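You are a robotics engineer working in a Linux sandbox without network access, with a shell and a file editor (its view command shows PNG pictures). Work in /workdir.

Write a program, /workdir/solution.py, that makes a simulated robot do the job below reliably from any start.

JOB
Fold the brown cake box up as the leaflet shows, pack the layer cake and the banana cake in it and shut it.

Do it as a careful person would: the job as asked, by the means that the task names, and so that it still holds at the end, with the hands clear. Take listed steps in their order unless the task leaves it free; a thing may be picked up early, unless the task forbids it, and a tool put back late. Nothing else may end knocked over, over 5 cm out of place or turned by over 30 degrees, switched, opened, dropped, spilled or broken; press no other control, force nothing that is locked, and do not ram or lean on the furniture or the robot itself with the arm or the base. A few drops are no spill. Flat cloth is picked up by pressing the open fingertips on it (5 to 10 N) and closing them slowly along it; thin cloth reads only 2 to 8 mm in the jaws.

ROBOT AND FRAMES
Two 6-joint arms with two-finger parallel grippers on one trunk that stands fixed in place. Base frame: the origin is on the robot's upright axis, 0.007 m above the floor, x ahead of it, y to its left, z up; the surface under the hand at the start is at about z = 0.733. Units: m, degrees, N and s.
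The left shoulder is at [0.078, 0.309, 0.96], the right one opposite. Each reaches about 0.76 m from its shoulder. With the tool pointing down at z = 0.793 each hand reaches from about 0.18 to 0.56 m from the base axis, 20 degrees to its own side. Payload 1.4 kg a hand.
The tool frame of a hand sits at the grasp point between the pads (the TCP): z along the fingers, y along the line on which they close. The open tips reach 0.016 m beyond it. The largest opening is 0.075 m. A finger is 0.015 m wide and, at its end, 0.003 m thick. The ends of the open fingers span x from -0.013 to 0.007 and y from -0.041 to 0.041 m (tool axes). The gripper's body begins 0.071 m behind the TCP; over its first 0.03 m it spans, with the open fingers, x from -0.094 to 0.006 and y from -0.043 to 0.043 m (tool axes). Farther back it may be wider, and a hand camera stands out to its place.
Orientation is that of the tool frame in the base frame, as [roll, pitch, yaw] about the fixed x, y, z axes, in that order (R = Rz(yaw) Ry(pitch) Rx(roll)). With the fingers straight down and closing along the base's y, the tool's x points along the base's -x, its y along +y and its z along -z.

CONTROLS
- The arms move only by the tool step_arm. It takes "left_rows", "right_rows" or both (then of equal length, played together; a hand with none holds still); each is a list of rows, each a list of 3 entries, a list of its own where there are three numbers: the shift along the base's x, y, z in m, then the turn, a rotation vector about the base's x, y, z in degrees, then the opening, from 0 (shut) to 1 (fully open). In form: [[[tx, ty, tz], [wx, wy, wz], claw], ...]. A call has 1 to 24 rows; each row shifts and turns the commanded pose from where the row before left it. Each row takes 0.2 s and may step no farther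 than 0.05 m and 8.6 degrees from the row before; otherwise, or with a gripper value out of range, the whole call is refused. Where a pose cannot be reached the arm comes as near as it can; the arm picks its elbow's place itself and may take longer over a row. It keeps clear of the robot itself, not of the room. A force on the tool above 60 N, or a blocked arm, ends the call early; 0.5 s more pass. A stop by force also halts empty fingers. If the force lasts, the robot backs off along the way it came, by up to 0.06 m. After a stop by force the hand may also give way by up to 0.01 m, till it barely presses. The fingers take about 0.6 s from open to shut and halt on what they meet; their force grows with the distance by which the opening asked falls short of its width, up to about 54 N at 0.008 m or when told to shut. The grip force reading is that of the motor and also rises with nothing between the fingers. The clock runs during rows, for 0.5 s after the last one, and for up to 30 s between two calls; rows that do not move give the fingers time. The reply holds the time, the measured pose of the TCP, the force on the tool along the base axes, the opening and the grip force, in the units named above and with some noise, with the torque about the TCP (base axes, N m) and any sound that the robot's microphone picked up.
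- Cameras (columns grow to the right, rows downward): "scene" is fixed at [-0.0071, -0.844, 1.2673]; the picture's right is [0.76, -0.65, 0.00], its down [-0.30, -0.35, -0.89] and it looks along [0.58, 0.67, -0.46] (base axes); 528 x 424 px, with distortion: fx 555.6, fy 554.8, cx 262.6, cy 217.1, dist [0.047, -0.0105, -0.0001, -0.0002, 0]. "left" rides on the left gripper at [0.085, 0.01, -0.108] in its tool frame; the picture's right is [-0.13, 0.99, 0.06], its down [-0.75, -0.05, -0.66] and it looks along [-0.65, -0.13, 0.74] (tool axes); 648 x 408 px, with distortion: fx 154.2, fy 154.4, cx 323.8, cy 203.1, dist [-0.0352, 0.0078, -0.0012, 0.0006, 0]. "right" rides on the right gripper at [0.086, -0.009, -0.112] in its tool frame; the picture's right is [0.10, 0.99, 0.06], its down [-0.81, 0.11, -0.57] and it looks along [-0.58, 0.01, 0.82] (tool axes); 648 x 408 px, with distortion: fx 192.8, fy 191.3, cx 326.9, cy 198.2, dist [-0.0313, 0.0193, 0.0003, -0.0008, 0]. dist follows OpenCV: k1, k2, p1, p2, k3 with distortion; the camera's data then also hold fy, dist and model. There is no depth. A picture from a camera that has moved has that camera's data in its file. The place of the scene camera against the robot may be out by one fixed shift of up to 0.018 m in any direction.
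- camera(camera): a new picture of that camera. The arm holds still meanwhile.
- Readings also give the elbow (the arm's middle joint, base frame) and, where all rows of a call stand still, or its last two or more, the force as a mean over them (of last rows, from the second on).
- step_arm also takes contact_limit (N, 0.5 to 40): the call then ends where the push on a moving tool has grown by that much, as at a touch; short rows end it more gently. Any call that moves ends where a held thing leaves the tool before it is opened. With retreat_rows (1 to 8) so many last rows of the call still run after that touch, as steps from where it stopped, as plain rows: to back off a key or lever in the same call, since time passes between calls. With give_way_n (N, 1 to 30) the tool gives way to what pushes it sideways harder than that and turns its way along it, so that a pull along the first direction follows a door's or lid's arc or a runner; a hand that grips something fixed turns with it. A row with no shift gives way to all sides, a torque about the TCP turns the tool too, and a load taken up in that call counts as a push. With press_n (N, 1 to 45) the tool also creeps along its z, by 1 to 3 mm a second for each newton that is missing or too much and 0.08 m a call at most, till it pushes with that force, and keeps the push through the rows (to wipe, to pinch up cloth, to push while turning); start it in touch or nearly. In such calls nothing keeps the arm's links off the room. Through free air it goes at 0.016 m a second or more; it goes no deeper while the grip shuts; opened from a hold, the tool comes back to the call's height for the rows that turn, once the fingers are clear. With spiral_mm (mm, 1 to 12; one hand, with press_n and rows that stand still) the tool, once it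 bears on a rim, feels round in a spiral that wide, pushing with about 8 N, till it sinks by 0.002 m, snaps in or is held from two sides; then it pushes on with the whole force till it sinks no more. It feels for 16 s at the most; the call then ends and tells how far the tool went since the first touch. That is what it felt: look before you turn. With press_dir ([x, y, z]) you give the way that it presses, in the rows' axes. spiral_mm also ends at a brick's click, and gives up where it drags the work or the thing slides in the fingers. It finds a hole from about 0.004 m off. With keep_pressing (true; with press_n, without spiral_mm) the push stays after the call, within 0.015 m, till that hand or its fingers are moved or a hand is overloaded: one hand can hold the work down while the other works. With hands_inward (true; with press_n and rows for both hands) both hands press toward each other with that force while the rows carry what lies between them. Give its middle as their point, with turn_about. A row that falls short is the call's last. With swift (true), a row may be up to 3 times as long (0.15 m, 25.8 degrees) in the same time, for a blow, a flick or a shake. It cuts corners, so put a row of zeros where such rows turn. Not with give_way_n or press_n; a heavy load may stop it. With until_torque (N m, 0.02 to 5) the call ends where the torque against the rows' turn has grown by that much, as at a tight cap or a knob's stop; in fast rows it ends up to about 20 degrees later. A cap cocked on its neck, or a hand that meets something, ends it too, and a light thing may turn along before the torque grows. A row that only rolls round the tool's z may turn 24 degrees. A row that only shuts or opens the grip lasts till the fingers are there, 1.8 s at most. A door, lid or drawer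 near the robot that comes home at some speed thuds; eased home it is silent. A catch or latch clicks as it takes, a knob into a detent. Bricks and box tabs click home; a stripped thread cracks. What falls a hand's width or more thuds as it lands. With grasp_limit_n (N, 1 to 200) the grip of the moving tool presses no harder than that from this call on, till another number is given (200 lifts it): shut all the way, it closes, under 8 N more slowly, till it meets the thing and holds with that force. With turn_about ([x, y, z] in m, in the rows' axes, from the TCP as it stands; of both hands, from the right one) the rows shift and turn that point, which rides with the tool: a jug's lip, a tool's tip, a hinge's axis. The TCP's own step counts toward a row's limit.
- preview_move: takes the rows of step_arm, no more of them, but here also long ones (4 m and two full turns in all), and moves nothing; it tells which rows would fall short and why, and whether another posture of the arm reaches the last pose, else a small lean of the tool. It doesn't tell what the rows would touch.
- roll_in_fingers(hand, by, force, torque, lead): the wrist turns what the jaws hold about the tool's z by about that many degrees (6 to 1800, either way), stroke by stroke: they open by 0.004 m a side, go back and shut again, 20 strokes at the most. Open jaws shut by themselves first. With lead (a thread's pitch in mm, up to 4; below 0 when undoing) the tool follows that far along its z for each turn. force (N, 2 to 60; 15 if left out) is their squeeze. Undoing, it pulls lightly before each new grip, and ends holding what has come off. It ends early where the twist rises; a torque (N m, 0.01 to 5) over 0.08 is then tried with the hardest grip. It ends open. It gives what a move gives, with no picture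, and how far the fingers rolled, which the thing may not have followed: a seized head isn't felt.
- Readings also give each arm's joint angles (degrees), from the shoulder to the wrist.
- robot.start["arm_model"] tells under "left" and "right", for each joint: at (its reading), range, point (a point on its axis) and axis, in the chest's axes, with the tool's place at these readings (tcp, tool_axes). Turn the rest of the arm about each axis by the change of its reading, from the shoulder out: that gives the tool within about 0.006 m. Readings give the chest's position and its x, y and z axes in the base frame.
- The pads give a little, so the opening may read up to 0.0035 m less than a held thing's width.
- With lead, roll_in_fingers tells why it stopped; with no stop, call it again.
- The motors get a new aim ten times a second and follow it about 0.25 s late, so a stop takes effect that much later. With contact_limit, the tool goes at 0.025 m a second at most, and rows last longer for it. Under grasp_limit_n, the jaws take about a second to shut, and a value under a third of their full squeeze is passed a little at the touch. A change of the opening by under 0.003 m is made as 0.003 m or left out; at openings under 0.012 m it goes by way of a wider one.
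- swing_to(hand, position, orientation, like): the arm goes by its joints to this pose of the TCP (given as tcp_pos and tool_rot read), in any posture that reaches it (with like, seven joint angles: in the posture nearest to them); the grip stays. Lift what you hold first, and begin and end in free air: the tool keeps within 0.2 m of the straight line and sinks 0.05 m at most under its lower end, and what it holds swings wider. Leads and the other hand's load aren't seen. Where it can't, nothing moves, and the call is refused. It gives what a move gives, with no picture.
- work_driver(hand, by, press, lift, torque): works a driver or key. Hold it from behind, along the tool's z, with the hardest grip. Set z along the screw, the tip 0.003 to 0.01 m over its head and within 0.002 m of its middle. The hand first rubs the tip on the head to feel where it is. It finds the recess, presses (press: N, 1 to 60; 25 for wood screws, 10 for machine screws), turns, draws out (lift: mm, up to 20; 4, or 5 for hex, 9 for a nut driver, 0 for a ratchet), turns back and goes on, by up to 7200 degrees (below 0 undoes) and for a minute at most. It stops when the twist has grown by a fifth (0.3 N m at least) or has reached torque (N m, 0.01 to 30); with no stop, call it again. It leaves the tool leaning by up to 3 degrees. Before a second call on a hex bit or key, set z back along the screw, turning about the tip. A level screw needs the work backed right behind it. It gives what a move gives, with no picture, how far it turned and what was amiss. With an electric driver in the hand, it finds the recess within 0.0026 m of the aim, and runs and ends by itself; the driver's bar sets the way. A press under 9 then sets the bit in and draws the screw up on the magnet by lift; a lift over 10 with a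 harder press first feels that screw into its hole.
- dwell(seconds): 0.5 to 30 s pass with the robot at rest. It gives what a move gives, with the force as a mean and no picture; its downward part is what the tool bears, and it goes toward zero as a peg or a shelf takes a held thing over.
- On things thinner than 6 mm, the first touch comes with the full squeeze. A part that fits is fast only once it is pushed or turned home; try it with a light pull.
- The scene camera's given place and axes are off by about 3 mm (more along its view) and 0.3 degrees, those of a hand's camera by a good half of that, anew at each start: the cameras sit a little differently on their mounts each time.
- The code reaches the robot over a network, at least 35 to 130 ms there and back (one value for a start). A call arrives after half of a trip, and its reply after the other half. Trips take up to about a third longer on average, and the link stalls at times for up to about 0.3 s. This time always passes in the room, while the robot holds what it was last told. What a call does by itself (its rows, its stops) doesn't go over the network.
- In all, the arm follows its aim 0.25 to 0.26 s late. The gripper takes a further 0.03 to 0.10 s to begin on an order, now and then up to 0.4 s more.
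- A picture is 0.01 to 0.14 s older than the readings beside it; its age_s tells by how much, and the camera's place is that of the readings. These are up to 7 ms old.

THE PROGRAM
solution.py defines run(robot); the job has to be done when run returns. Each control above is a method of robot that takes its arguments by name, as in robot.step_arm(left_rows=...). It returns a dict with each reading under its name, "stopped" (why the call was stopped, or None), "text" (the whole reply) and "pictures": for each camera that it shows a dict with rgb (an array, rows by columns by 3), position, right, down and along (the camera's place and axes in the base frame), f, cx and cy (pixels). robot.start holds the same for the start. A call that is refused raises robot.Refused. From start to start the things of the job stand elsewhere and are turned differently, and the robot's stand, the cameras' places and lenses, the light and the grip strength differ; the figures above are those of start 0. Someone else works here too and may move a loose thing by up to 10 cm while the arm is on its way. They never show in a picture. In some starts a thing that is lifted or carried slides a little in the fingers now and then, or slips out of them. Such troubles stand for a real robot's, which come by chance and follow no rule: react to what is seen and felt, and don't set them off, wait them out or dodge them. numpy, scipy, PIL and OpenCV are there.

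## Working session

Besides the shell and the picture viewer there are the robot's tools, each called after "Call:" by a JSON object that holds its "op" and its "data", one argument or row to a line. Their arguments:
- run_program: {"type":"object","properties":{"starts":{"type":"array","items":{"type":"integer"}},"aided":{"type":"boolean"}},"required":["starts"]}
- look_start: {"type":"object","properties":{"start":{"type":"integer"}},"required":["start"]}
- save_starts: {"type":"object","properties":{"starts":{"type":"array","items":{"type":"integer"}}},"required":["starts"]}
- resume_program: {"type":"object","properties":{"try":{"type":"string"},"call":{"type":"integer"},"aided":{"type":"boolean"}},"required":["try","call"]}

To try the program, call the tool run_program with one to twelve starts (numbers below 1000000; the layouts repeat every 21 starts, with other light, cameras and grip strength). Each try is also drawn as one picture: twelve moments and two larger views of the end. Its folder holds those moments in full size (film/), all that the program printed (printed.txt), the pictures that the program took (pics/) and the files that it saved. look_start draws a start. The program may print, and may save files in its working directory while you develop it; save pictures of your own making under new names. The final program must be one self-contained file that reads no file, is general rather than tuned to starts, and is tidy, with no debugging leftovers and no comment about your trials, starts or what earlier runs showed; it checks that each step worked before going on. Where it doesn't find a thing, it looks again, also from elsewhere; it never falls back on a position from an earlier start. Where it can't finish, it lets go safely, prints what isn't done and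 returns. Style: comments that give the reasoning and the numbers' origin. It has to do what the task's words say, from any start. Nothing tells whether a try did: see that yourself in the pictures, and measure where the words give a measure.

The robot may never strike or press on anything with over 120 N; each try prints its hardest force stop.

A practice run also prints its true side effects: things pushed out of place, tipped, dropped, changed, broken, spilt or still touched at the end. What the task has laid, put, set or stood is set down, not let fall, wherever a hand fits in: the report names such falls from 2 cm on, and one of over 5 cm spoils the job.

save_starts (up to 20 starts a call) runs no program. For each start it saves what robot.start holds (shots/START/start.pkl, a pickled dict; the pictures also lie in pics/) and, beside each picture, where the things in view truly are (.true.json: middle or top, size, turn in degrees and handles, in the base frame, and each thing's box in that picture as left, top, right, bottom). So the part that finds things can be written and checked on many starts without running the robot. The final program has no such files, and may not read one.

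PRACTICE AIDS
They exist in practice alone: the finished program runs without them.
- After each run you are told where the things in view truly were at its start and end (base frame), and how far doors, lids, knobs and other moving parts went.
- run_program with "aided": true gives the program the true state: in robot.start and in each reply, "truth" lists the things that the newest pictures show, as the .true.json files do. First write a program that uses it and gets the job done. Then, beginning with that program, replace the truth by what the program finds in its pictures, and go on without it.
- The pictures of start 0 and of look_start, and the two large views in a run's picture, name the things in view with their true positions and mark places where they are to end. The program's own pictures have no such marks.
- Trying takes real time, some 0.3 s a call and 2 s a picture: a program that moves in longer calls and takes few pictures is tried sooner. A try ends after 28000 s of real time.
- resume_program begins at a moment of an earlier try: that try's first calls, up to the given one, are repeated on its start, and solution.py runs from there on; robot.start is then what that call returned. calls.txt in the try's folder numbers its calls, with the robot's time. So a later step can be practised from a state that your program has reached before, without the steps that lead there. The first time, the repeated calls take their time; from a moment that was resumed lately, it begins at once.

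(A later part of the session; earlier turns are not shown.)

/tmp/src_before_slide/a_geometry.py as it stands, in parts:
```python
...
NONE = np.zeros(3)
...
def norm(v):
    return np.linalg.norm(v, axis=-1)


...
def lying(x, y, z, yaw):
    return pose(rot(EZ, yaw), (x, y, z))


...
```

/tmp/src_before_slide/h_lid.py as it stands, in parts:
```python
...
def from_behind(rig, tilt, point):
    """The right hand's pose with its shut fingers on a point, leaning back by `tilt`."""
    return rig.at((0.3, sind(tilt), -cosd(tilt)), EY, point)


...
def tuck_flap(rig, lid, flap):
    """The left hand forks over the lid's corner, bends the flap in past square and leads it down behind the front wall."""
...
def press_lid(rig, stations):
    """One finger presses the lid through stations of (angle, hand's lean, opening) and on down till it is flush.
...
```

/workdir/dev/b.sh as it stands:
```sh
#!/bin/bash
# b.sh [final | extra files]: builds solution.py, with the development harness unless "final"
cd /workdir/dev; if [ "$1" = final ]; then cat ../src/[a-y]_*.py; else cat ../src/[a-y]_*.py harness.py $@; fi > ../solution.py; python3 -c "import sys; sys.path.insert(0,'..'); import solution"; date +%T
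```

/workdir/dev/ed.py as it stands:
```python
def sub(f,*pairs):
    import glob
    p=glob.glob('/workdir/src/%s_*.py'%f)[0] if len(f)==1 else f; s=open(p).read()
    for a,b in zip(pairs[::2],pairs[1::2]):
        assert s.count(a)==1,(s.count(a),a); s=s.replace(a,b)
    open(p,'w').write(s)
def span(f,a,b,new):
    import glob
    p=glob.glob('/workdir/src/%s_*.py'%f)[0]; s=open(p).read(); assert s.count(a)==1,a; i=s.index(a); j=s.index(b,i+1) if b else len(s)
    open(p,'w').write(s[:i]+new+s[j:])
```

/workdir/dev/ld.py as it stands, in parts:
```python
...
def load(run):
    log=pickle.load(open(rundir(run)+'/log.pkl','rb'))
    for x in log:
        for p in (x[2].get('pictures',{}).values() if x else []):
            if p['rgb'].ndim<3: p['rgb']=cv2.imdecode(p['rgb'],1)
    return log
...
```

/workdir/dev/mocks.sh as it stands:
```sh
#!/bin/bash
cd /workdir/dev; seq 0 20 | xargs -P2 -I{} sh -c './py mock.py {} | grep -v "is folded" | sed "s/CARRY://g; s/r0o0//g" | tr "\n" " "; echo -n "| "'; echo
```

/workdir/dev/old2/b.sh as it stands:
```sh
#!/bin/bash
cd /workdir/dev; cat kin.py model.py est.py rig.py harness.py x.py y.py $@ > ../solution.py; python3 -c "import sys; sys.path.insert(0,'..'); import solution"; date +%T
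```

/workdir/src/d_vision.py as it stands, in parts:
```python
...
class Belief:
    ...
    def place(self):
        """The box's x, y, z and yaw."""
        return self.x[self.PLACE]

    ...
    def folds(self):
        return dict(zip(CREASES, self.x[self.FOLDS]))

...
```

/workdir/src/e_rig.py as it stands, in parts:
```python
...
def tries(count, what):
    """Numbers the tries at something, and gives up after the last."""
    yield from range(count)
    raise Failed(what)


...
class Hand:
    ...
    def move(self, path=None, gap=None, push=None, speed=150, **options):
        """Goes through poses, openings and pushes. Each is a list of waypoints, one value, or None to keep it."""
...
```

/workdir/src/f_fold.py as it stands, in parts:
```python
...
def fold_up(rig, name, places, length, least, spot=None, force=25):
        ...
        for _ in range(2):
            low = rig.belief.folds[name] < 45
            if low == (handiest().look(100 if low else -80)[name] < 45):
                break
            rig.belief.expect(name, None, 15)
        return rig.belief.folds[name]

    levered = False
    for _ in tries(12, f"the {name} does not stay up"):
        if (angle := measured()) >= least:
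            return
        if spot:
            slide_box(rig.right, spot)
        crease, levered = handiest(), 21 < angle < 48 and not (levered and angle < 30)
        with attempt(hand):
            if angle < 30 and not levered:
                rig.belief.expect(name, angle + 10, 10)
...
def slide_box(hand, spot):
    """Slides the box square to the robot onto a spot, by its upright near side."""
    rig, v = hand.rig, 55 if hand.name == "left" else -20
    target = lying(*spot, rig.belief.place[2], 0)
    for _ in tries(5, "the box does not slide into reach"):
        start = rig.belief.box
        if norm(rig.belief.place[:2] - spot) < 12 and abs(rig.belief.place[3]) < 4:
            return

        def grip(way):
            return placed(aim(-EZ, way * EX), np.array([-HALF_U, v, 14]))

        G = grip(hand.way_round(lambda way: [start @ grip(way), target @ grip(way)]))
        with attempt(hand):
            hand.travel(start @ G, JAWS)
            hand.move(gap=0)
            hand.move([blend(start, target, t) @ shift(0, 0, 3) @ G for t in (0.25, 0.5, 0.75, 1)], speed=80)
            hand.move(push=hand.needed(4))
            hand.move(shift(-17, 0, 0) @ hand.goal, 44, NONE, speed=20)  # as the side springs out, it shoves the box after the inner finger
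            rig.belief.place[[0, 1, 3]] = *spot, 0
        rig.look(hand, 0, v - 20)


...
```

```bash
cd /workdir && sed -n 50,120p src/f_fold.py; cat src/h_lid.py src/i_run.py
```

```text
    return True


class Crease:
    """A hand at a crease that lies on the table, with its jaws closing across it.

    Places are `out` from the crease and `z` above it; `tilt` leans the fingertips outward. The inner finger stands on
    the fixed side and pins the blank, while the outer finger works the panel.
    """

    def __init__(self, hand, name, along, length):
        self.hand, self.rig, self.length, self.span = hand, hand.rig, length, min(JAWS, length + 22)
        _, at, axis, _ = PANELS[name]
        self.frame = pose(np.column_stack([np.cross(EZ, axis), -axis, EZ]), at + np.abs(axis) * along)
        self.room, self.way = max((hand.room(*[self.pose(tilt, out, 0, TIP, way) for tilt in (0, 28) for out in (-20, 20)]), way)
                                  for way in (1, -1))

    def pose(self, tilt, out, z, at=TIP, way=None):
        R = aim((sind(tilt), 0, -cosd(tilt)), (way or self.way) * EX)
        return self.rig.belief.box @ self.frame @ placed(R, np.array([out, 0, z]), at)

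    def inner(self, tilt, out, z, gap):
        return self.pose(tilt, out, z, fingertip(-self.way, gap))

    def outer(self, tilt, out, z, gap, up=0):
        return self.pose(tilt, out, z, fingertip(self.way, gap, up))

    def look(self, out):
        """Low angles show best from beyond the panel's edge, upright ones from inside. The camera is 85 beside the tool."""
        T = self.pose(0, out, 0) @ shift(-45, 0, 0)
        return self.rig.look(self.hand, *apply(inv(self.rig.belief.box), T[:3, 3])[:2], T[:3, :3])

    def straddle(self):
        """Brings the outer finger down beside the panel's edge. The tilt is the card's thickness over the open jaws."""
        self.hand.travel(self.outer(-2.3, self.length + 4, 6, self.span), self.span)
        self.hand.settle()

    def stroke(self, seconds):
        """Lifts a flat panel, which has nothing to grip: the outer finger takes its edge by friction and rocks up."""
        hand, length, span = self.hand, self.length, self.span
        self.straddle()
        hand.contact = fingertip(-self.way, span - 25)
        hand.move(self.outer(-2.3, length + 4, 0, span), push=[NONE, -32 * EZ])
        hand.contact = fingertip(-self.way, span - 7)
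        hand.move(self.inner(-2.3, length + 7 - span, 3, span - 6), 0, grasp_limit_n=16)  # under 13 N the edge slips
        gap = max(hand.width, length)
        hand.move([self.inner(tilt, length - gap, 3, gap) for tilt in np.linspace(5, 28, 5)])
        self.rig.dwell(seconds)
        # The jaws open before the push ends, or the panel would spring the blank away.
        hand.gap = width = max(hand.width, 40)
        out = length - gap
        hand.move([self.inner(28, out, 3, width), self.inner(28, out, 3, width + 5), self.inner(28, out + 4, 5, JAWS), self.inner(28, out + 10, 45, JAWS)],
                  [width + 3, width + 6, JAWS, JAWS], [-25 * EZ, -14 * EZ, NONE, NONE], grasp_limit_n=200)

    def stand_up(self, angle):
        """Levers a lifted panel upright between the closing jaws. The inner finger climbs the panel against a push,
        and that makes the squeeze by which the outer one takes the edge along. The steeper, the less push it takes."""
        hand, length = self.hand, self.length
        self.straddle()
        hand.move(self.outer(0, length * cosd(angle) + 1, 3, length + 6), length + 6, -13 * EZ)
        up = length * sind(angle) - 3  # where the edge meets the outer finger, and stays
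        angles = np.linspace(angle, 90, 12)
        gaps = list((up * cosd(angles) + CARD) / sind(angles))
        hand.move([self.outer(0, length * cosd(a) + CARD / 2 * sind(a), length * sind(a), gap, up) for a, gap in zip(angles, gaps)],
                  gaps, [-np.interp(a, (35, 65, 90), (13, 4, 2.5)) * EZ for a in angles], speed=60)

    def bend(self, held, seconds):
        """Shuts the jaws on a standing panel and turns it about its crease."""
        hand = self.hand
        hand.move(gap=0)
        out, _, z = apply(inv(self.rig.belief.box @ self.frame) @ hand.tool, TIP)


# ---------------------------------------------------------------- the lid

def hold_front(rig):
    """The left hand holds the front wall lightly, or the box would tip or slide when its lid is pushed."""
    rig.left.travel(rig.at((0.35, 0, -1), EY, (-25, 78, 32)), 30)
    rig.left.settle(2)
    rig.left.move(gap=7)


def from_behind(rig, tilt, point):
    """The right hand's pose with its shut fingers on a point, leaning back by `tilt`."""
    return rig.at((0.3, sind(tilt), -cosd(tilt)), EY, point)


def on_lid(rig, back, lid, r, gap=0):
    """The right hand's pose on the lid's outer face, r from its hinge."""
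    return from_behind(rig, np.interp(back, (60, 90), (58, 50)), outside("lid", -10, LID_V - r, 1.5 + gap, back=back, lid=lid))


def push_lid(rig, stations):
    """Leads the lid through stations of (back wall's angle, lid's angle, fingertip's distance from the hinge)."""
    for a, b in zip(stations, stations[1:]):
        rig.right.move([on_lid(rig, *between) for between in np.linspace(a, b, 3)[1:]], push=rig.right.needed(6), speed=100)
        if norm(rig.right.miss) > 25:
            raise Upset


def lift_by_flap(rig, flap):
    """Lifts the lid by its flap as far as the two arms leave room; it springs back to a gap that takes a finger."""
    hand = rig.right

    def grip(way, back, lid, flap):
        frame = rig.belief.box @ panel_frames(dict(back=back, lid=lid, flap=flap))["flap"]
        return frame @ placed(aim((0.35, 1, 0), way * EZ), np.array([0, FLAP_V - 22, 0]))

    stations = [(0, 0, flap), (0, 0, 100), (7, 5, 100), (12, 10, 100), (18, 17, 100), (25, 21, 100)]
    way = hand.way_round(lambda way: [grip(way, *station) for station in stations])
    hand.travel(grip(way, *stations[0]), 40)
    hand.move(gap=0)
    hand.move([grip(way, *station) for station in stations], speed=100)
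    rig.dwell(4)
    hand.move(grip(way, 12, 5, 75))
    hand.move(gap=50)
    hand.move(hand.goal @ shift(0, 0, -30))


# The back wall and the lid give alike at first; then the wall stands against the ears and the lid alone turns.
RISING = [(14, 11, 135), (25, 18, 135), (42, 15, 135), (60, 12, 135), (80, 12, 135), (90, 20, 135)]


def stand_back_wall(rig, back, lid):
    """Gets the right hand's fingers under the lid and pushes it up till the back wall stands."""
    hand = rig.right
    if back + lid < 20:
        hand.travel(from_behind(rig, 58, (-10, FLAP_V - 48, 25)), 0, 120)
        hand.move(from_behind(rig, 58, (-10, FLAP_V - 23, 6)))
        hand.settle(2)
        hand.move(from_behind(rig, 58, (-10, FLAP_V + 15, 6)), speed=80)
    else:
        hand.travel(shift(*-70 * rig.belief.box[:3, 1]) @ on_lid(rig, back, lid, 135), 0, 240)
        hand.move(on_lid(rig, back, lid, 135, 2), speed=100)
    push_lid(rig, [(back, lid, 135)] + [station for station in RISING[:-1] if station[0] > back + 5] + [(90, max(lid, 20), 135)])
    rig.dwell(4)


def look_at_lid(rig):
    """The lid's angle shows by where its end is over the table, so the right hand looks from high above that."""
    rig.left.rest()
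    rig.right.move(rig.right.raised(rig.right.goal, 240))
    folds = rig.look(rig.right, 40, -170, rot(EY, -10) @ DOWN, 270)
    rig.right.travel(from_behind(rig, 30, (-40, -420, 150)), height=240)
    return folds


def raise_lid(rig):
    for _ in tries(5, "the lid does not come up"):
        folds = rig.belief.folds
        if folds["back"] > 30:
            return
        with attempt(rig.right, rig.left):
            if rig.left.gap > 10:
                hold_front(rig)
            if outside("lid", 0, FLAP_V, **folds)[2] < 12:
                for name, angle, sigma in (("back", 8, 4), ("lid", 3, 3), ("flap", None, 3)):
                    rig.belief.expect(name, angle, sigma)
                lift_by_flap(rig, folds["flap"])
                rig.look(rig.right, 0, -280)
                continue
            rig.belief.expect("back", 42, 15)
            rig.belief.expect("lid", 6, 3)
            stand_back_wall(rig, folds["back"], folds["lid"])
            rig.right.move([on_lid(rig, back, 5, 135) for back in (75, 60, 45)], push=NONE, speed=100)
            rig.right.move(shift(*-90 * rig.belief.box[:3, 1]) @ rig.right.goal)
            rig.left.move(gap=30)
        look_at_lid(rig)


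def on_top(lid, gap=0):
    return outside("lid", 10, FLAP_V + 42, gap, back=90, lid=lid)


def over_lid(rig, lid, tilt, gap):
    return rig.at((0.25, -sind(tilt), -cosd(tilt)), (0, cosd(tilt), -sind(tilt)), on_top(lid), fingertip(-1, gap))


def tuck_flap(rig, lid, flap):
    """The left hand forks over the lid's corner, bends the flap in past square and leads it down behind the front wall."""
    left, right = rig.hands

    def fork(lid, flap):
        a, b = on_top(lid, 4), outside("flap", 10, FLAP_V - 30, back=90, lid=lid, flap=flap)
        return rig.at(np.cross(unit(b - a), EX) + 0.2 * EX, b - a, (a + b) / 2), norm(b - a)

    T, gap = fork(lid - 2, flap)
    left.move(before_front(rig, 140, 50))
    left.move(before_front(rig, 140, 130))
    left.move(T @ shift(0, 0, -25), gap)
    left.settle(3)
    left.move(T, speed=50)
    # The left hand now pushes the box backward, so the right one leaves the lid and backs the box instead.
    right.move([on_lid(rig, 90, lid, 70, 30), on_lid(rig, 90, lid, -20, 35), from_behind(rig, 50, (10, -110, 40))], push=NONE)
    right.move(from_behind(rig, 50, (10, -84, 40)), speed=50)
    for angle, flap in ((57, 80), (56, 95), (55, 110), (55, 118), (55, 118), (62, 116), (68, 114), (73, 112), (77, 108), (80, 104)):
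        T, gap = fork(max(angle, lid - 5), flap)
        right.move(push=right.needed(8))
        left.contact = fingertip(1, gap)
        left.move(T, gap, left.needed(8), speed=50)
    # The lid would spring up again, so the finger on it presses on while the other one lets the flap onto the wall.
    press_lid(rig, [(81, 22, 52), (83, 10, 54), (85, 2, 70)])
    right.move(push=NONE)


def press_lid(rig, stations):
    """One finger presses the lid through stations of (angle, hand's lean, opening) and on down till it is flush.
    By then the hand leans so that the other finger can't land on the front wall."""
    left = rig.left
    for angle, tilt, gap in stations + [(angle, -8, 70) for angle in (87, 89, 90, 90)]:
        push, left.contact = left.needed(14) * (0.3, 0.3, 1), fingertip(-1, gap)
        left.move(over_lid(rig, angle, tilt, gap), gap, push, speed=50)
    rig.dwell(6)
    left.move(shift(0, 0, 90) @ left.goal, push=NONE)


def before_front(rig, v, z):
    return rig.at((0.2, -1, -0.7), EY, (-10, v, z))


def shut(rig):
    left, right = rig.hands
    for _ in tries(4, "the lid does not stay shut"):
        folds = look_at_lid(rig)
        ajar = 180 - folds["back"] - folds["lid"]
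        if ajar < 3:
            return
        for name, sigma in (("back", 15), ("lid", 20), ("flap", 14)):
            rig.belief.expect(name, 90, sigma)
        with attempt(left, right):
            if ajar < 12:  # so low, the flap can only be inside
                left.travel(over_lid(rig, 86 - ajar, -8, 70), 70, 100)
                press_lid(rig, [(90 - ajar, -8, 70)])
                continue
            if folds["lid"] < 30:
                hold_front(rig)
                stand_back_wall(rig, folds["back"], folds["lid"])
                left.move(gap=30)
                left.move(shift(0, 0, 35) @ left.goal)
                left.move([shift(*50 * rig.belief.box[:3, 1]) @ left.goal, before_front(rig, 120, 45)])
            else:
                left.travel(before_front(rig, 150, 45), 30)
            left.move(before_front(rig, 85, 42), speed=60)
            if folds["lid"] >= 30:
                stand_back_wall(rig, folds["back"], folds["lid"])
            push_lid(rig, [(90, max(folds["lid"], lid), r) for lid, r in ((20, 135), (33, 110), (48, 85), (60, 85))])
            tuck_flap(rig, max(folds["lid"], 60), folds["flap"])
            right.move(from_behind(rig, 50, (10, -200, 60)))


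# ---------------------------------------------------------------- the job

# The folds follow the leaflet's order. The cakes lie side by side with a finger's room between them and the walls.
STEPS = [
    ("find the box", find_box),
    ("make room for folding", make_room),
    ("fold up the sides", fold_sides),
    ("fold in the ears", fold_ears),
    ("roll and lock the front wall", fold_front),
    ("fold the wings and the flap", fold_wings_and_flap),
    ("raise the back wall and the lid", raise_lid),
    ("pack the layer cake", lambda rig: pack(rig, "layer cake", -37)),
    ("pack the banana cake", lambda rig: pack(rig, "banana cake", 28)),
    ("shut the box", shut),
]


def run(robot):
    rig, left_to_do = Rig(robot), list(STEPS)
    try:
        while left_to_do:
            left_to_do[0][1](rig)
            left_to_do.pop(0)
        print("The box is folded, packed and shut.")
    except (Failed, robot.Refused) as why:
        print(f"Stopped, because {why}. Not done:", ", ".join(name for name, _ in left_to_do))
        for hand in rig.hands:
            with suppress(Failed, robot.Refused):
                hand.let_go()
    for hand in rig.hands:
        with suppress(Failed, robot.Refused):
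            hand.rest(240 if left_to_do else CLEAR)
```

```bash
cd /workdir && cat src/g_cakes.py
```

```text
# ---------------------------------------------------------------- handling the cakes

def cake_grips(pitches, offsets=(0,), rolls=(0,), skews=(0,)):
    """Grips across a cake's width, in its frame, the plainest first. Leaning along the cake (pitch) costs nothing but
    room, till the camera nears the table at 45 degrees. Leaning across it (roll), the upper fingertip meets its side
    only up to 25 degrees."""
    grips = []
    for pitch, offset, roll, skew, turn in itertools.product(pitches, offsets, rolls, skews, (0, 180)):
        G = placed(rot(EZ, turn + skew) @ rot(EX, roll) @ rot(EY, -pitch) @ DOWN, np.array([offset, 0, 11 + 0.4 * abs(roll)]))
        if apply(G, CAMERA_LUMP)[:, 2].min() > 15 + 0.5 * abs(roll):
            grips.append((abs(pitch - 3) + abs(offset) / 2 + 15 * bool(offset) + 4 * abs(roll) + 4 * abs(skew), G))
    return [G for _, G in sorted(grips, key=lambda grip: grip[0])]


PLAIN_GRIPS = cake_grips(range(-10, 36, 5))  # with these the gripper's body clears the box's walls
# Held gently, a cake turns out of the jaws unless they take it squarely by its middle. So the other grips only drag it.
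LIFTING_GRIPS = cake_grips(range(-20, 46, 5), (0, -8, 8))
DRAGGING_GRIPS = cake_grips((0, 15, 30, 40, 45), range(-40, 41, 20), (0, -10, 10, -18, 18, -25, 25), (0, -12, 12))
HAND_CLOUD = np.vstack([np.linspace(a, b, 5) for lump in hand_shapes(JAWS) + [CAMERA_LUMP] for a, b in itertools.combinations(lump, 2)])


def clears(T, frame, size):
    """Whether the hand keeps 8 mm off a block that stands on a frame."""
    return (np.abs(apply(inv(frame) @ T, HAND_CLOUD)) > np.multiply(size, (0.5, 0.5, 1)) + 8).any(1).all()


def first_grip(rig, cake, grips, *frames, margin=3):
    """The first of the grips that the left hand can make at all of these places of a cake, and just above them."""
    box = rig.belief.box, (2 * HALF_U, 2 * HALF_V, WALL * sind(rig.belief.folds["far side"]))
    blocks = [box] + [(other.frame, other.size) for other in others(rig, cake)]

    def possible(F, T):
        if room(solve("left", T)) < margin - 4 or rig.left.room(T, shift(0, 0, 40) @ T) < margin:  # the quick test first
            return False
        return in_box(rig, F) or all(clears(T, *block) for block in blocks)

    return next((G for G in grips if all(possible(F, F @ G) for F in frames)), None)


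def others(rig, cake):
    return [other for other in rig.cakes.values() if other.name != cake.name]


def in_box(rig, frame):
    return (np.abs(apply(inv(rig.belief.box), frame[:3, 3])[:2]) < (HALF_U, HALF_V)).all()


def distance_between(a, b):
    return norm(a[:, None] - b).min()


def in_the_way(cake):
    """Whether it lies where the left hand is to work, almost flat and up to 345 before the box's middle; or so near
    the box's last place that the open hand would not get round it."""
    rim = cake.rim()[:, :2]
    return (rim < np.add(FRONT_SPOT, (115, 345))).all(1).any() or (rim < np.add(LID_SPOT, (130, 135))).all(1).any()


def survey(rig, names):
    """Finds these cakes on the table, looking from more places as needed. Gives the pictures."""
    # The fingers hide what lies straight beyond them, so the hand looks sideways and has the far table beside them.
    places = [(510, 90, -66), (540, 270, -85), (520, 200, 100), (420, 0, -45), (540, 330, 85), (470, 360, -85), (500, 40, 90)]
    missing, views = list(names), []
    for i in tries(12, "the " + " or the ".join(names) + " cannot be found"):
        x, y, yaw = places[i % len(places)]
        point = np.array([x, y, 0.0])
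        rig.left.overlook(point, rig.left.facing(point, yaw, -15), 220)
        views.append(rig.view("left"))
        for name in missing[:] if i > 1 else ():
            cake, sureness = find_cake(rig.belief, views[-3:], name)  # older pictures may show it where it no longer is
            if sureness > 0.76 - 0.03 * i:
                rig.cakes[name] = cake
                missing.remove(name)
            elif sureness > 0.2 and i % 3 == 2:  # closer looks at what may be it, from both sides because of glare
                places[i + 1:i + 1] = [(*cake.numbers[:2], side) for side in (70, -70)]
        if not missing:
            return views


def bare_table(rig, views, cake):
    """The grid's cells that some picture shows as even grey, and those that this cake will leave free."""
    bare = np.zeros(GRID.shape[:2], bool)
    for view in views:
        light = np.log(view.rgb.sum(-1) + 24)
        uneven = cv2.morphologyEx(light, cv2.MORPH_GRADIENT, np.ones((3, 3))) > 0.12
        free = np.float32((norm(view.hue) < 0.12) & ~uneven) + cake.patch(view, inv(rig.belief.camera(view)), 25)
        bare |= np.multiply(*from_above(rig.belief, view, free, cake.numbers[2])) > 0.5
    return bare


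def layout(rig, cake):
    """Points around all else that is known to be on the table."""
    frames = rig.belief.frames(rig.belief.x)
    return np.vstack([other.rim(0) for other in others(rig, cake)] + [apply(frames[name], RIMS[name]) for name in PANELS])


def clutter(bare, cake):
    """The share of the ground under and around a cake that is not seen to be bare."""
    points = np.vstack([cake.rim(0, margin) for margin in range(-20, 16, 5)])
    return 1 - bare[tuple(np.int32(np.round((points - GRID[0, 0])[:, :2] / CELL)).T)].mean()


def liftable(rig, cake):
    return [G for G in LIFTING_GRIPS if first_grip(rig, cake, [G], cake.frame) is not None]


def parking(rig, cake, bare):
    """A grip to lift the cake by, and a place for it: out of the way, on bare table, and easy to take it from."""
    grips = liftable(rig, cake)
    # The way from the arm to the other cake has to stay free, too.
    lanes = [other.rim(0) + t * (foot("left") - other.frame[:3, 3]) * (1, 1, 0) for other in others(rig, cake) for t in (0.07, 0.14)]
    taken, spots = np.vstack([layout(rig, cake)] + lanes), []
    for x, y, turn in itertools.product(range(580, 641, 10), range(140, 321, 15), (0, -20, 20)) if grips else ():
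        spot = Cake(cake.name, x, y, cake.numbers[2], bearing(*(x, y) - foot("left")[:2]) + turn, cake.numbers[4] + 12)
        if norm((spot.frame - cake.frame)[:2, 3]) > 20 and not in_the_way(spot) and (gap := distance_between(spot.rim(0), taken)) > 25:
            # Low y keeps off the table's end, and leaves room beside it for the other cake.
            spots.append((3000 * clutter(bare, spot) + 2 * x + y + abs(turn) - 3 * min(gap, 45), spot.frame))
    for (_, F), turn in itertools.product(sorted(spots, key=lambda spot: spot[0]), (0, 180)):
        handy = first_grip(rig, cake, PLAIN_GRIPS[-6:-2], F, margin=3.5) is not None  # even if it lands a little off
        if handy and (G := first_grip(rig, cake, grips, F @ pose(rot(EZ, turn)))) is not None:
            return G, F @ pose(rot(EZ, turn))


def dragging(rig, cake, bare):
    """A grip and a short way over bare table, in the cake's frame, that bring it within easy reach. Swinging it about
    a point of its long axis comes first, since that works even if it is loose in the jaws."""
    taken, ways = layout(rig, cake), []
    least = min(15, distance_between(cake.rim(0), taken) - 2)
    for pivot, turn, pull in itertools.product((0, -60, 60, -150, 150), range(-90, 91, 15), range(-90, 91, 15)):
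        way = [shift(pivot, 0, 0) @ pose(rot(EZ, t * turn)) @ shift(t * pull - pivot, 0, 0) for t in np.linspace(0.2, 1, 5)]
        swept = [cake.moved(cake.frame @ step) for step in way]
        if first_grip(rig, cake, PLAIN_GRIPS[-2:], swept[-1].frame) is not None:
            if min(distance_between(place.rim(0), taken) for place in swept) > least:
                effort = norm(way[-1][:3, 3]) + abs(pull) + abs(turn) / 2 + 40 * in_the_way(swept[-1])
                ways.append((effort + 300 * sum(clutter(bare, place) for place in swept), way))
    for margin in (3, 1.5, 0, -1.5, -3):  # at full stretch the hand falls short, but the open jaws make up for some of it
        grips = [G for G in DRAGGING_GRIPS if first_grip(rig, cake, [G], cake.frame, margin=margin) is not None][:12]
        for _, way in sorted(ways, key=lambda way: way[0])[:60]:
            if (G := first_grip(rig, cake, grips, *[cake.frame @ step for step in way], margin=margin)) is not None:
                return G, way


def holds(hand, width):
    """Whether the jaws have a cake of this width. Empty, they read up to 0.3 N."""
    return hand.width > width - 8 and hand.squeeze > 0.6


def grip_gently(hand, width, wary, squeeze):
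    """Closes in on a cake, which may be met from the opening `wary` on, till the jaws press it with about this force."""
    # A force limit is passed at the touch, so the jaws go by width instead, and press with 6 N for each mm that they
    # fall short. But they step by 3 mm at the least. So near the cake they go back by 5 before each two steps, which
    # takes them 1 mm farther. A step is asked for as 2.2 mm, so that one cut short by the cake prompts no other.
    touches = 0
    for _ in range(45):
        hand.move(gap=min(hand.width - 2.2, hand.gap - 0.2))  # an order that is the same as the last is ignored
        touches += hand.squeeze > 1.5
        if hand.squeeze > squeeze or touches > 6:
            return
        if hand.width < width - 7:
            break
        if hand.width < wary + 3 or hand.squeeze > 1:
            hand.move(gap=hand.width + (4 if touches and squeeze > 5 else 5))  # 1 mm never gives much over 5 N
            hand.move(gap=hand.width - 2.2)
    raise Upset


def take_cake(rig, cake, grip, squeeze):
    """Takes a last look from just above the cake, in case it has been moved, and grips it. Gives where it lies."""
    hand = rig.left
    hand.travel(shift(0, 0, 36) @ cake.frame @ grip, JAWS)
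    view = rig.view(hand.name)
    seen, quality = fit_cake(rig.belief, [view], cake, (4, 4, 0, 3, 0), in_box(rig, cake.frame))
    change, sight = seen.numbers - cake.numbers, unit((cake.frame - rig.belief.camera(view))[:3, 3])
    if sight[2] > -0.7:  # a grazing view tells where the cake is, but not how far off
        change[:3] -= sight * (sight @ change[:3])
    if quality < 0.1 or norm(change) > 18:
        raise Upset
    frame, width, (skew, _, roll) = Cake(cake.name, *cake.numbers + change).frame, cake.size[1], np.abs(grip[:3, 1])
    hand.move(shift(0, 0, 36) @ frame @ grip, width + 18 if in_box(rig, frame) else JAWS)
    if not hand.lower(frame @ grip):
        raise Upset
    wary = width + 4 + 25 * (skew + roll)  # 25 mm is about how long and how wide the fingers lie against it
    # Leaning jaws sink till the lower finger is on the table, so that the upper one gets well down the cake's side.
    hand.move(shift(0, 0, -30 * roll) @ hand.goal, min(hand.gap, wary + 7))
    grip_gently(hand, width, wary, squeeze)
    return frame


def leave_cake(rig, cake, frame):
    rig.left.move(gap=rig.left.width + (10 if in_box(rig, frame) else 16), push=NONE)
    rig.left.move(shift(0, 0, 60) @ rig.left.goal, speed=80)
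    rig.cakes[cake.name] = cake.moved(frame)


def carry_cake(rig, cake, grip, target, height):
    """Takes a cake to a target at this height and sets it down; or back where it lay, if something is in the way."""
    # It dents from 7 N on. Under 3 N lifts it as a rule, so only pads that have lost a cake twice get more than 4.5.
    hand, home = rig.left, take_cake(rig, cake, grip, 4.5 if rig.slips < 2 else 5.8)
    hand.move(shift(0, 0, 14) @ hand.goal, speed=60)
    hand.settle(9)
    for frame in (target, home):
        hand.travel(shift(0, 0, height) @ frame @ grip, height=height + 8)
        if not holds(hand, cake.size[1]):
            rig.slips += 1
            break
        if hand.lower(frame @ grip):
            hand.move(push=-2 * EZ)  # so that it bears on the ground before the jaws open
            return leave_cake(rig, cake, frame)
    raise Upset


def drag_cake(rig, cake, grip, way):
    hand, home = rig.left, take_cake(rig, cake, grip, 3)
    hand.move([home @ step @ inv(home) @ hand.goal for step in way], speed=40)
    leave_cake(rig, cake, home @ way[-1])


def put_aside(rig, cake, views):
    """Lifts a cake to a better place, or drags it nearer if it is too far off for that. Gives whether there was a way."""
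    bare = bare_table(rig, views, cake)
    with attempt(rig.left):
        if plan := parking(rig, cake, bare):
            line = np.linspace(cake.frame[:3, 3], plan[1][:3, 3], 20)
            carry_cake(rig, cake, *plan, 12 if all(distance_between(line, other.rim(0)) > 80 for other in others(rig, cake)) else 44)
        elif not liftable(rig, cake) and (plan := dragging(rig, cake, bare)):
            drag_cake(rig, cake, *plan)
    return bool(plan)


def make_room(rig, names=CAKES):
    """Moves the cakes that lie in the way of the folding, or too far off for a plain grip."""
    for _ in tries(12, "the cakes do not stay out of the way"):
        views = survey(rig, names)
        cakes = [rig.cakes[name] for name in names]
        due = [cake for cake in cakes if in_the_way(cake) or first_grip(rig, cake, PLAIN_GRIPS, cake.frame) is None]
        if not due:
            return rig.left.rest()
        # Lifting clears the way for dragging, and the farther cake takes up the spare room. Where there is none, even
        # a cake that lies well has to move over.
        order = sorted(cakes, key=lambda cake: (cake not in due, not liftable(rig, cake), -cake.numbers[0]))
        if not any(put_aside(rig, cake, views) for cake in order):
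            raise Failed("the cakes cannot be put out of the way")


def pack(rig, name, v):
    """Lays a cake across the box at v, and sees that it lies clear of where the wings and the flap go in."""
    hand = rig.left

    def meant(turn=0):
        return Cake(name, *apply(rig.belief.box, (0, v, CARD / 2)), rig.belief.place[3] + turn, rig.cakes[name].numbers[4])

    for _ in tries(9, f"the {name} does not get into the box"):
        rig.look(hand, 0, 30)
        cake, quality = fit_cake(rig.belief, rig.views[:1], meant(), (10, 10, 0, 8, 0), True)
        if quality < 0.2 or not in_box(rig, cake.frame):
            slide_box(hand, LID_SPOT)
            views, cake = survey(rig, [name]), rig.cakes[name]
        elif (np.abs(apply(inv(meant().frame), cake.rim())[:, :2]) < (78, 34)).all():
            rig.cakes[name] = cake
            return
        targets = meant().frame, meant(180).frame
        if plan := next(((G, T) for G in PLAIN_GRIPS for T in targets if first_grip(rig, cake, [G], cake.frame, T) is not None), None):
            with attempt(hand):
                carry_cake(rig, cake, *plan, 12 if in_box(rig, cake.frame) else 70)
        elif not in_box(rig, cake.frame):
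            if cake.numbers[1] < 160:  # someone has pushed it behind the box
                slide_box(hand, np.subtract(LID_SPOT, (0, 120)))
            put_aside(rig, cake, views)
            make_room(rig, [name])
```

```bash
cd /workdir && ls runs | tail -40; for r in runs/077_* runs/083*; do echo $r; grep '#9 done' $r/notes.txt | sed 's/LEFT //g' | cut -c1-420; done
```

```text
064_start15
064_start16
064_start17
064_start18
064_start6
065_start18
066_start18
067_start17
068_start12
069_start17
070_start17
071_start17
072_start17
073_start17
074_start17
075_start17
076_start12
077_start14
077_start15
077_start16
077_start17
077_start18
077_start19
077_start20
077_start22
077_start23
077_start25
077_start26
077_start6
078_start19
079_start19
080_start19
081_start19
082_start16
082_start21
082_start23
082_start26
082_start32
082_start34
083_start6
runs/077_start14
[924] <857 98,95 -5,0,1> hold_front:  push_lid: BA=90 LI=19 () stand_back_wall:  push_lid: LI=60 (BA=88 LI=93 FL=86) tuck_flap:  <922 99,94 -5,3,0 FL~82>  #9 done
runs/077_start15
[868] <785 97,95 -3,-3,1> hold_front:  push_lid: BA=90 LI=18 () stand_back_wall:  push_lid: LI=62 lay459,-43,754,0 ban462,21,754,0 (fbe=91 LI=92 FL=89 box462,3,738,-3 lay460,-33,754,0 ban466,31,754,0) tuck_flap: BA=88 <848 92,98 -3,-2,1 LI~87> (FL=86) <866 89,99 -5,-3,0 BA~98 LI~80 FL~94>  #9 done
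runs/077_start16
[1077] <1010 96,92 2,-2,1> hold_front:  push_lid: fbe=90 BA=90 LI=18 () stand_back_wall:  push_lid: LI=60 (LI=90 FL=90) tuck_flap:  <1075 96,89 1,-2,0 BA~96 LI~81> BA=88 #9 done
runs/077_start17
runs/077_start18
[916] <843 94,96 2,-5,0> hold_front:  push_lid: BA=90 LI=18 () stand_back_wall:  push_lid: LI=60 (LI=90 FL=90) tuck_flap:  <911 93,84 -2,-3,-1 BA~90 LI~89 FL~81> BA=88 LI=93 FL=87 #9 done
runs/077_start19
[951] <884 94,92 1,-2,0> hold_front: lay464,-45,766,0 push_lid: BA=90 LI=19 () stand_back_wall:  push_lid: LI=64 ban466,19,766,0 (LI=91 FL=89 box472,4,748,-2 lay466,-33,766,0 ban471,31,766,0) tuck_flap: BA=88 <949 85,92 -2,-4,0 BA~90 LI~88>  #9 done
runs/077_start20
[947] <878 95,83 0,-6,1> hold_front:  push_lid: BA=90 LI=18 () stand_back_wall:  push_lid: LI=60 (LI=93 FL=87) tuck_flap:  <945 98,87 -2,-4,0 BA~103 LI~77>  #9 done
runs/077_start22
[892] <824 95,99 -2,-2,0> hold_front:  push_lid: BA=90 LI=19 () stand_back_wall:  push_lid: LI=59 (LI=92 FL=88) tuck_flap:  <889 96,94 0,1,0> BA=88 #9 done
runs/077_start23
[1089] <1024 90,84 0,-2,0> hold_front:  push_lid: BA=90 LI=18 () stand_back_wall:  push_lid: LI=58 (LI=90 FL=91) tuck_flap:  <1087 84,77 -4,-1,0>  #9 done
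runs/077_start25
[875] <808 95,99 -1,-4,0> hold_front: lay453,-35,766,0 push_lid: fbe=90 BA=90 LI=19 () stand_back_wall:  push_lid: LI=60 ban458,26,766,0 (LI=93 FL=87 lay454,-27,766,0 ban459,36,766,0) tuck_flap: BA=88 <872 82,93 -5,-4,-1 BA~104 LI~76>  #9 done
runs/077_start26
[978] <913 94,89 -1,-5,0> hold_front: lay467,-39,762,0 push_lid: BA=90 LI=17 () stand_back_wall:  push_lid: fbe=90 LI=58 (LI=92 FL=88 box470,-6,746,-1) tuck_flap:  <975 91,100 0,-1,-1 LI~87>  #9 done
runs/077_start6
runs/083_start6
[1166] <1099 89,96 2,-3,0> hold_front: box463,-6,739,0 lay460,-44,757,0 push_lid: BA=90 LI=19 () stand_back_wall:  push_lid: fbe=90 LI=61 (BA=88 LI=94 FL=86 box464,13,739,1 lay462,-29,757,0 ban466,39,757,0) tuck_flap:  <1164 83,94 1,-1,0 BA~96 LI~85>  #9 done
```

```bash
cd /workdir && ls runs/077_start16 runs/077_start16/film; cat dev/pic.py; cd dev; cat > t_l1.py <<'EOF'
import sys,pickle
import numpy as np
for r in sys.argv[1:]:
    log=pickle.load(open('/workdir/runs/%s/log.pkl'%r,'rb'))
    o=[]
    for i in range(len(log)-26,len(log)):
        n,kw,out=log[i]
        t={x['name'].replace('brown cake box ',''):x for x in out.get('truth',[])}
        if 'lid' in t and 'back wall' in t:
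            s='%.1f/%.1f/%s'%(t['back wall']['now'],t['lid']['now'],'%.0f'%t['lid flap']['now'] if 'lid flap' in t else '-')
            if not o or s!=o[-1].split(':')[1]: o.append('%d%s:%s'%(i,n[0],s))
    print(r,' '.join(o))
EOF
./py t_l1.py 077_start14 077_start15 077_start16 077_start19 077_start23 077_start25
```

```text
runs/077_start16:
calls.txt
film
film.png
log.pkl
notes.txt
pics
printed.txt
solution.py
states.pkl

runs/077_start16/film:
00_0s.png
01_93s.png
02_409s.png
03_616s.png
04_754s.png
05_988s.png
06_1138s.png
07_1191s.png
08_1265s.png
09_1358s.png
10_1528s.png
11_1623s.png
"""pic.py RUN name[:x0,y0,x1,y1] ... : montage of a run's pictures (hand pictures upright) to /tmp/a.png"""
import sys,glob,cv2,numpy as np
d=sorted(glob.glob('/workdir/runs/%s*'%(sys.argv[1] if sys.argv[1]!='.' else '')),key=lambda s:int(s.split('/')[-1].split('_')[0]))[-1]
ims=[]
from ld import load; log=load(sys.argv[1])
for a in sys.argv[2:]:
    n,*c=a.split(':')
    if n[0]=='f': f='film'; im=cv2.imread(glob.glob(d+'/film/%s_*.png'%n[1:])[0])
    else:
        i=int(n.rstrip('lrs')); want=n[-1] if n[-1] in 'lrs' else 'lrs'
        while not [k for k in log[i][2]['pictures'] if k[0] in want]: i+=1
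        f=[k for k in log[i][2]['pictures'] if k[0] in want][0]; im=log[i][2]['pictures'][f]['rgb'][...,::-1]; n='%d %s'%(i,f)
    if 'left' in f or 'right' in f: im=im[::-1,::-1]
    if c: x0,y0,x1,y1=map(int,c[0].split(',')); im=im[y0:y1,x0:x1]
    s=min(600/im.shape[1],430/im.shape[0]); im=cv2.resize(im,None,fx=s,fy=s,interpolation=cv2.INTER_CUBIC)
    cv2.putText(im,n,(4,16),0,0.55,(0,255,255),2); ims.append(im)
H=max(i.shape[0] for i in ims); W=max(i.shape[1] for i in ims); nc=min(len(ims),2 if len(ims)<=4 else 3)
out=np.zeros((H*((len(ims)+nc-1)//nc),W*nc,3),np.uint8)
for k,i in enumerate(ims): out[k//nc*H:k//nc*H+i.shape[0],k%nc*W:k%nc*W+i.shape[1]]=i
cv2.imwrite('/tmp/a.png',out)
077_start14 901s:87.0/70.1/112 902s:86.8/73.8/110 904s:86.9/76.3/109 906s:86.9/78.8/106 907s:86.9/83.9/95 908s:87.7/85.0/92 909s:87.9/89.2/90 910s:87.9/90.6/89 911s:87.9/93.0/87 912s:87.9/93.3/86 914d:87.8/93.3/86 919s:87.8/93.3/- 923s:87.8/93.3/86
077_start15 845s:87.6/91.3/88 846s:87.6/91.3/- 849s:87.6/91.3/88 857s:87.6/91.7/88 858s:87.7/93.4/86 859s:87.8/94.0/86 864s:87.8/94.0/- 867s:87.8/94.0/86
077_start16 1054s:85.5/72.5/119 1055s:86.1/71.9/122 1056s:87.1/71.0/124 1057s:88.8/71.9/123 1058s:89.0/71.9/123 1059s:90.5/74.4/118 1060s:90.5/81.1/107 1061s:90.4/81.2/96 1062s:90.4/82.5/96 1063s:90.5/86.8/93 1064s:90.5/89.0/91 1065s:90.5/90.3/90 1067d:90.4/90.4/90 1069s:88.4/90.2/90 1070s:87.5/89.9/89
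077_start19 928s:90.4/70.8/118 929s:89.3/75.2/118 930s:90.1/74.4/120 931s:90.3/79.0/118 932s:90.5/78.9/118 933s:90.5/80.7/117 934s:90.4/79.7/103 935s:90.4/83.0/95 936s:90.1/84.2/95 937s:90.5/87.5/92 938s:90.5/90.3/90 939s:90.5/91.3/89 940s:90.5/91.4/89 942s:90.4/91.4/89 943s:87.5/90.6/89
077_start23 1066s:85.5/73.1/116 1067s:86.2/77.8/116 1069s:86.4/79.4/113 1071s:86.5/79.6/111 1072s:88.1/81.7/101 1073s:88.1/81.3/94 1074s:88.7/82.9/94 1075s:90.5/86.8/93 1076s:90.5/86.9/93 1077s:90.4/89.5/91 1078s:90.4/89.6/91 1079d:90.4/89.7/91 1080s:90.4/89.7/90 1081s:90.3/89.8/90
077_start25 852s:87.1/79.2/113 853s:87.0/79.3/113 854s:87.0/81.8/112 855s:87.0/81.8/113 856s:87.1/85.2/109 857s:87.0/84.8/97 858s:87.1/84.8/92 859s:87.3/86.6/92 860s:87.5/89.8/90 861s:87.6/91.7/88 862s:88.6/93.0/87 864d:88.6/93.1/87 865s:87.7/93.1/87
```

```bash
cd /workdir/dev && cat > /tmp/e1.py <<'EOF'
import sys; sys.path.insert(0,'/workdir/dev')
from ed import *
sub('h', '''    press_lid(rig, [(81, 22, 52), (83, 10, 54), (85, 2, 70)])
    right.move(push=NONE)
''','''    press_lid(rig, [(81, 22, 52), (83, 10, 54), (85, 2, 70)])
''',
'''    left = rig.left
    for angle, tilt, gap in stations + [(angle, -8, 70) for angle in (87, 89, 90, 90)]:
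''','''    left, right = rig.hands
    for angle, tilt, gap in stations + [(angle, -8, 70) for angle in (87, 89, 89.5, 90, 90)]:
        if angle == 90 and right.push.any():  # freed later, the back wall would spring out and lift the lid again
            right.move(from_behind(rig, 50, (10, -200, 60)), push=NONE)
''',
'''            tuck_flap(rig, max(folds["lid"], 60), folds["flap"])
            right.move(from_behind(rig, 50, (10, -200, 60)))
''','''            tuck_flap(rig, max(folds["lid"], 60), folds["flap"])
''')
sub('f', '''    rig, v = hand.rig, 55 if hand.name == "left" else -20
    target = lying(*spot, rig.belief.place[2], 0)
    for _ in tries(5, "the box does not slide into reach"):
        start = rig.belief.box
        if norm(rig.belief.place[:2] - spot) < 12 and abs(rig.belief.place[3]) < 4:
            return
''','''    rig, v, allowance = hand.rig, 55 if hand.name == "left" else -20, np.zeros(2)
    for i in tries(6, "the box does not slide into reach"):
        miss = rig.belief.place[:2] - spot
        if norm(miss) < 12 and abs(rig.belief.place[3]) < max(4, 1.5 * i):
            return
        if i:  # most of a slide's miss would come again
            allowance = np.clip(allowance - 0.6 * miss, -10, 10)
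        start, target = rig.belief.box, lying(*spot + allowance, rig.belief.place[2], 0)
''',
'''    for _ in tries(12, f"the {name} does not stay up"):''','''    for _ in tries(16, f"the {name} does not stay up"):''')
EOF
python3 /tmp/e1.py && cat mocks.sh && ./b.sh && time ./mocks.sh | tr '|' '\n' | cut -c1-200 | head -60
```

```text
#!/bin/bash
cd /workdir/dev; seq 0 20 | xargs -P2 -I{} sh -c './py mock.py {} | grep -v "is folded" | sed "s/CARRY://g; s/r0o0//g" | tr "\n" " "; echo -n "| "'; echo
08:35:45
1 922 144 l:p25>610,200 b:p25>610,290 cpu 12 
 0 952 144 b:p25>610,290 DRAG:l:p30r25o40>624,137(6,90,30) LIMIT(take_cake/travel J3 2) cpu 15 
 2 962 144 DRAG:l:p30r25o40>668,227(32,-32,-45) b:p20>600,320 cpu 13 
 3 866 144 b:p20>600,245 DRAG:l:p45r0o20>649,137(-8,-30,-30) cpu 12 
 5 901 144 l:p20>600,275 DRAG:b:p40r25o-20>641,128(0,15,-90) cpu 13 
 4 950 148 b:p20>600,275 DRAG:l:p15r18o0>594,111(0,0,-30) l:p35>600,170 cpu 15 
 6 848 140 l:p25>600,170 cpu 11 
 7 910 144 b:p25>600,170 l:p20>600,275 cpu 11 
 8 833 140 l:p25>600,170 cpu 10 
 9 922 144 b:p30>610,215 l:p40>600,305 cpu 11 
 10 926 144 l:p30>600,185 b:p30>600,275 cpu 11 
 11 874 140 DRAG:b:p30r18o20>646,283(0,0,-90) cpu 13 
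 12 890 144 l:p25>620,275 b:p35>600,170 cpu 11 
 13 980 148 b:p20>600,260 DRAG:l:p30r25o0>623,88(-5,-37,30) l:p35>610,155 cpu 12 
 14 874 144 b:p45>600,170 l:p20>600,275 cpu 11 
 15 934 144 b:p25>610,155 l:p20>600,275 cpu 11 
 16 942 148 l:p20>600,260 DRAG:b:p30r25o0>628,110(-8,-13,60) b:p35>610,155 cpu 14 
 17 875 144 b:p45>620,170 l:p20>600,275 cpu 11 
 18 923 144 b:p25>610,185 l:p45>610,275 cpu 11 
 19 890 144 l:p40>600,155 b:p20>600,275 cpu 11 
 20 934 144 b:p35>610,155 l:p20>600,275 cpu 11 
 
real	2m15.772s
user	4m7.984s
sys	0m1.814s
```

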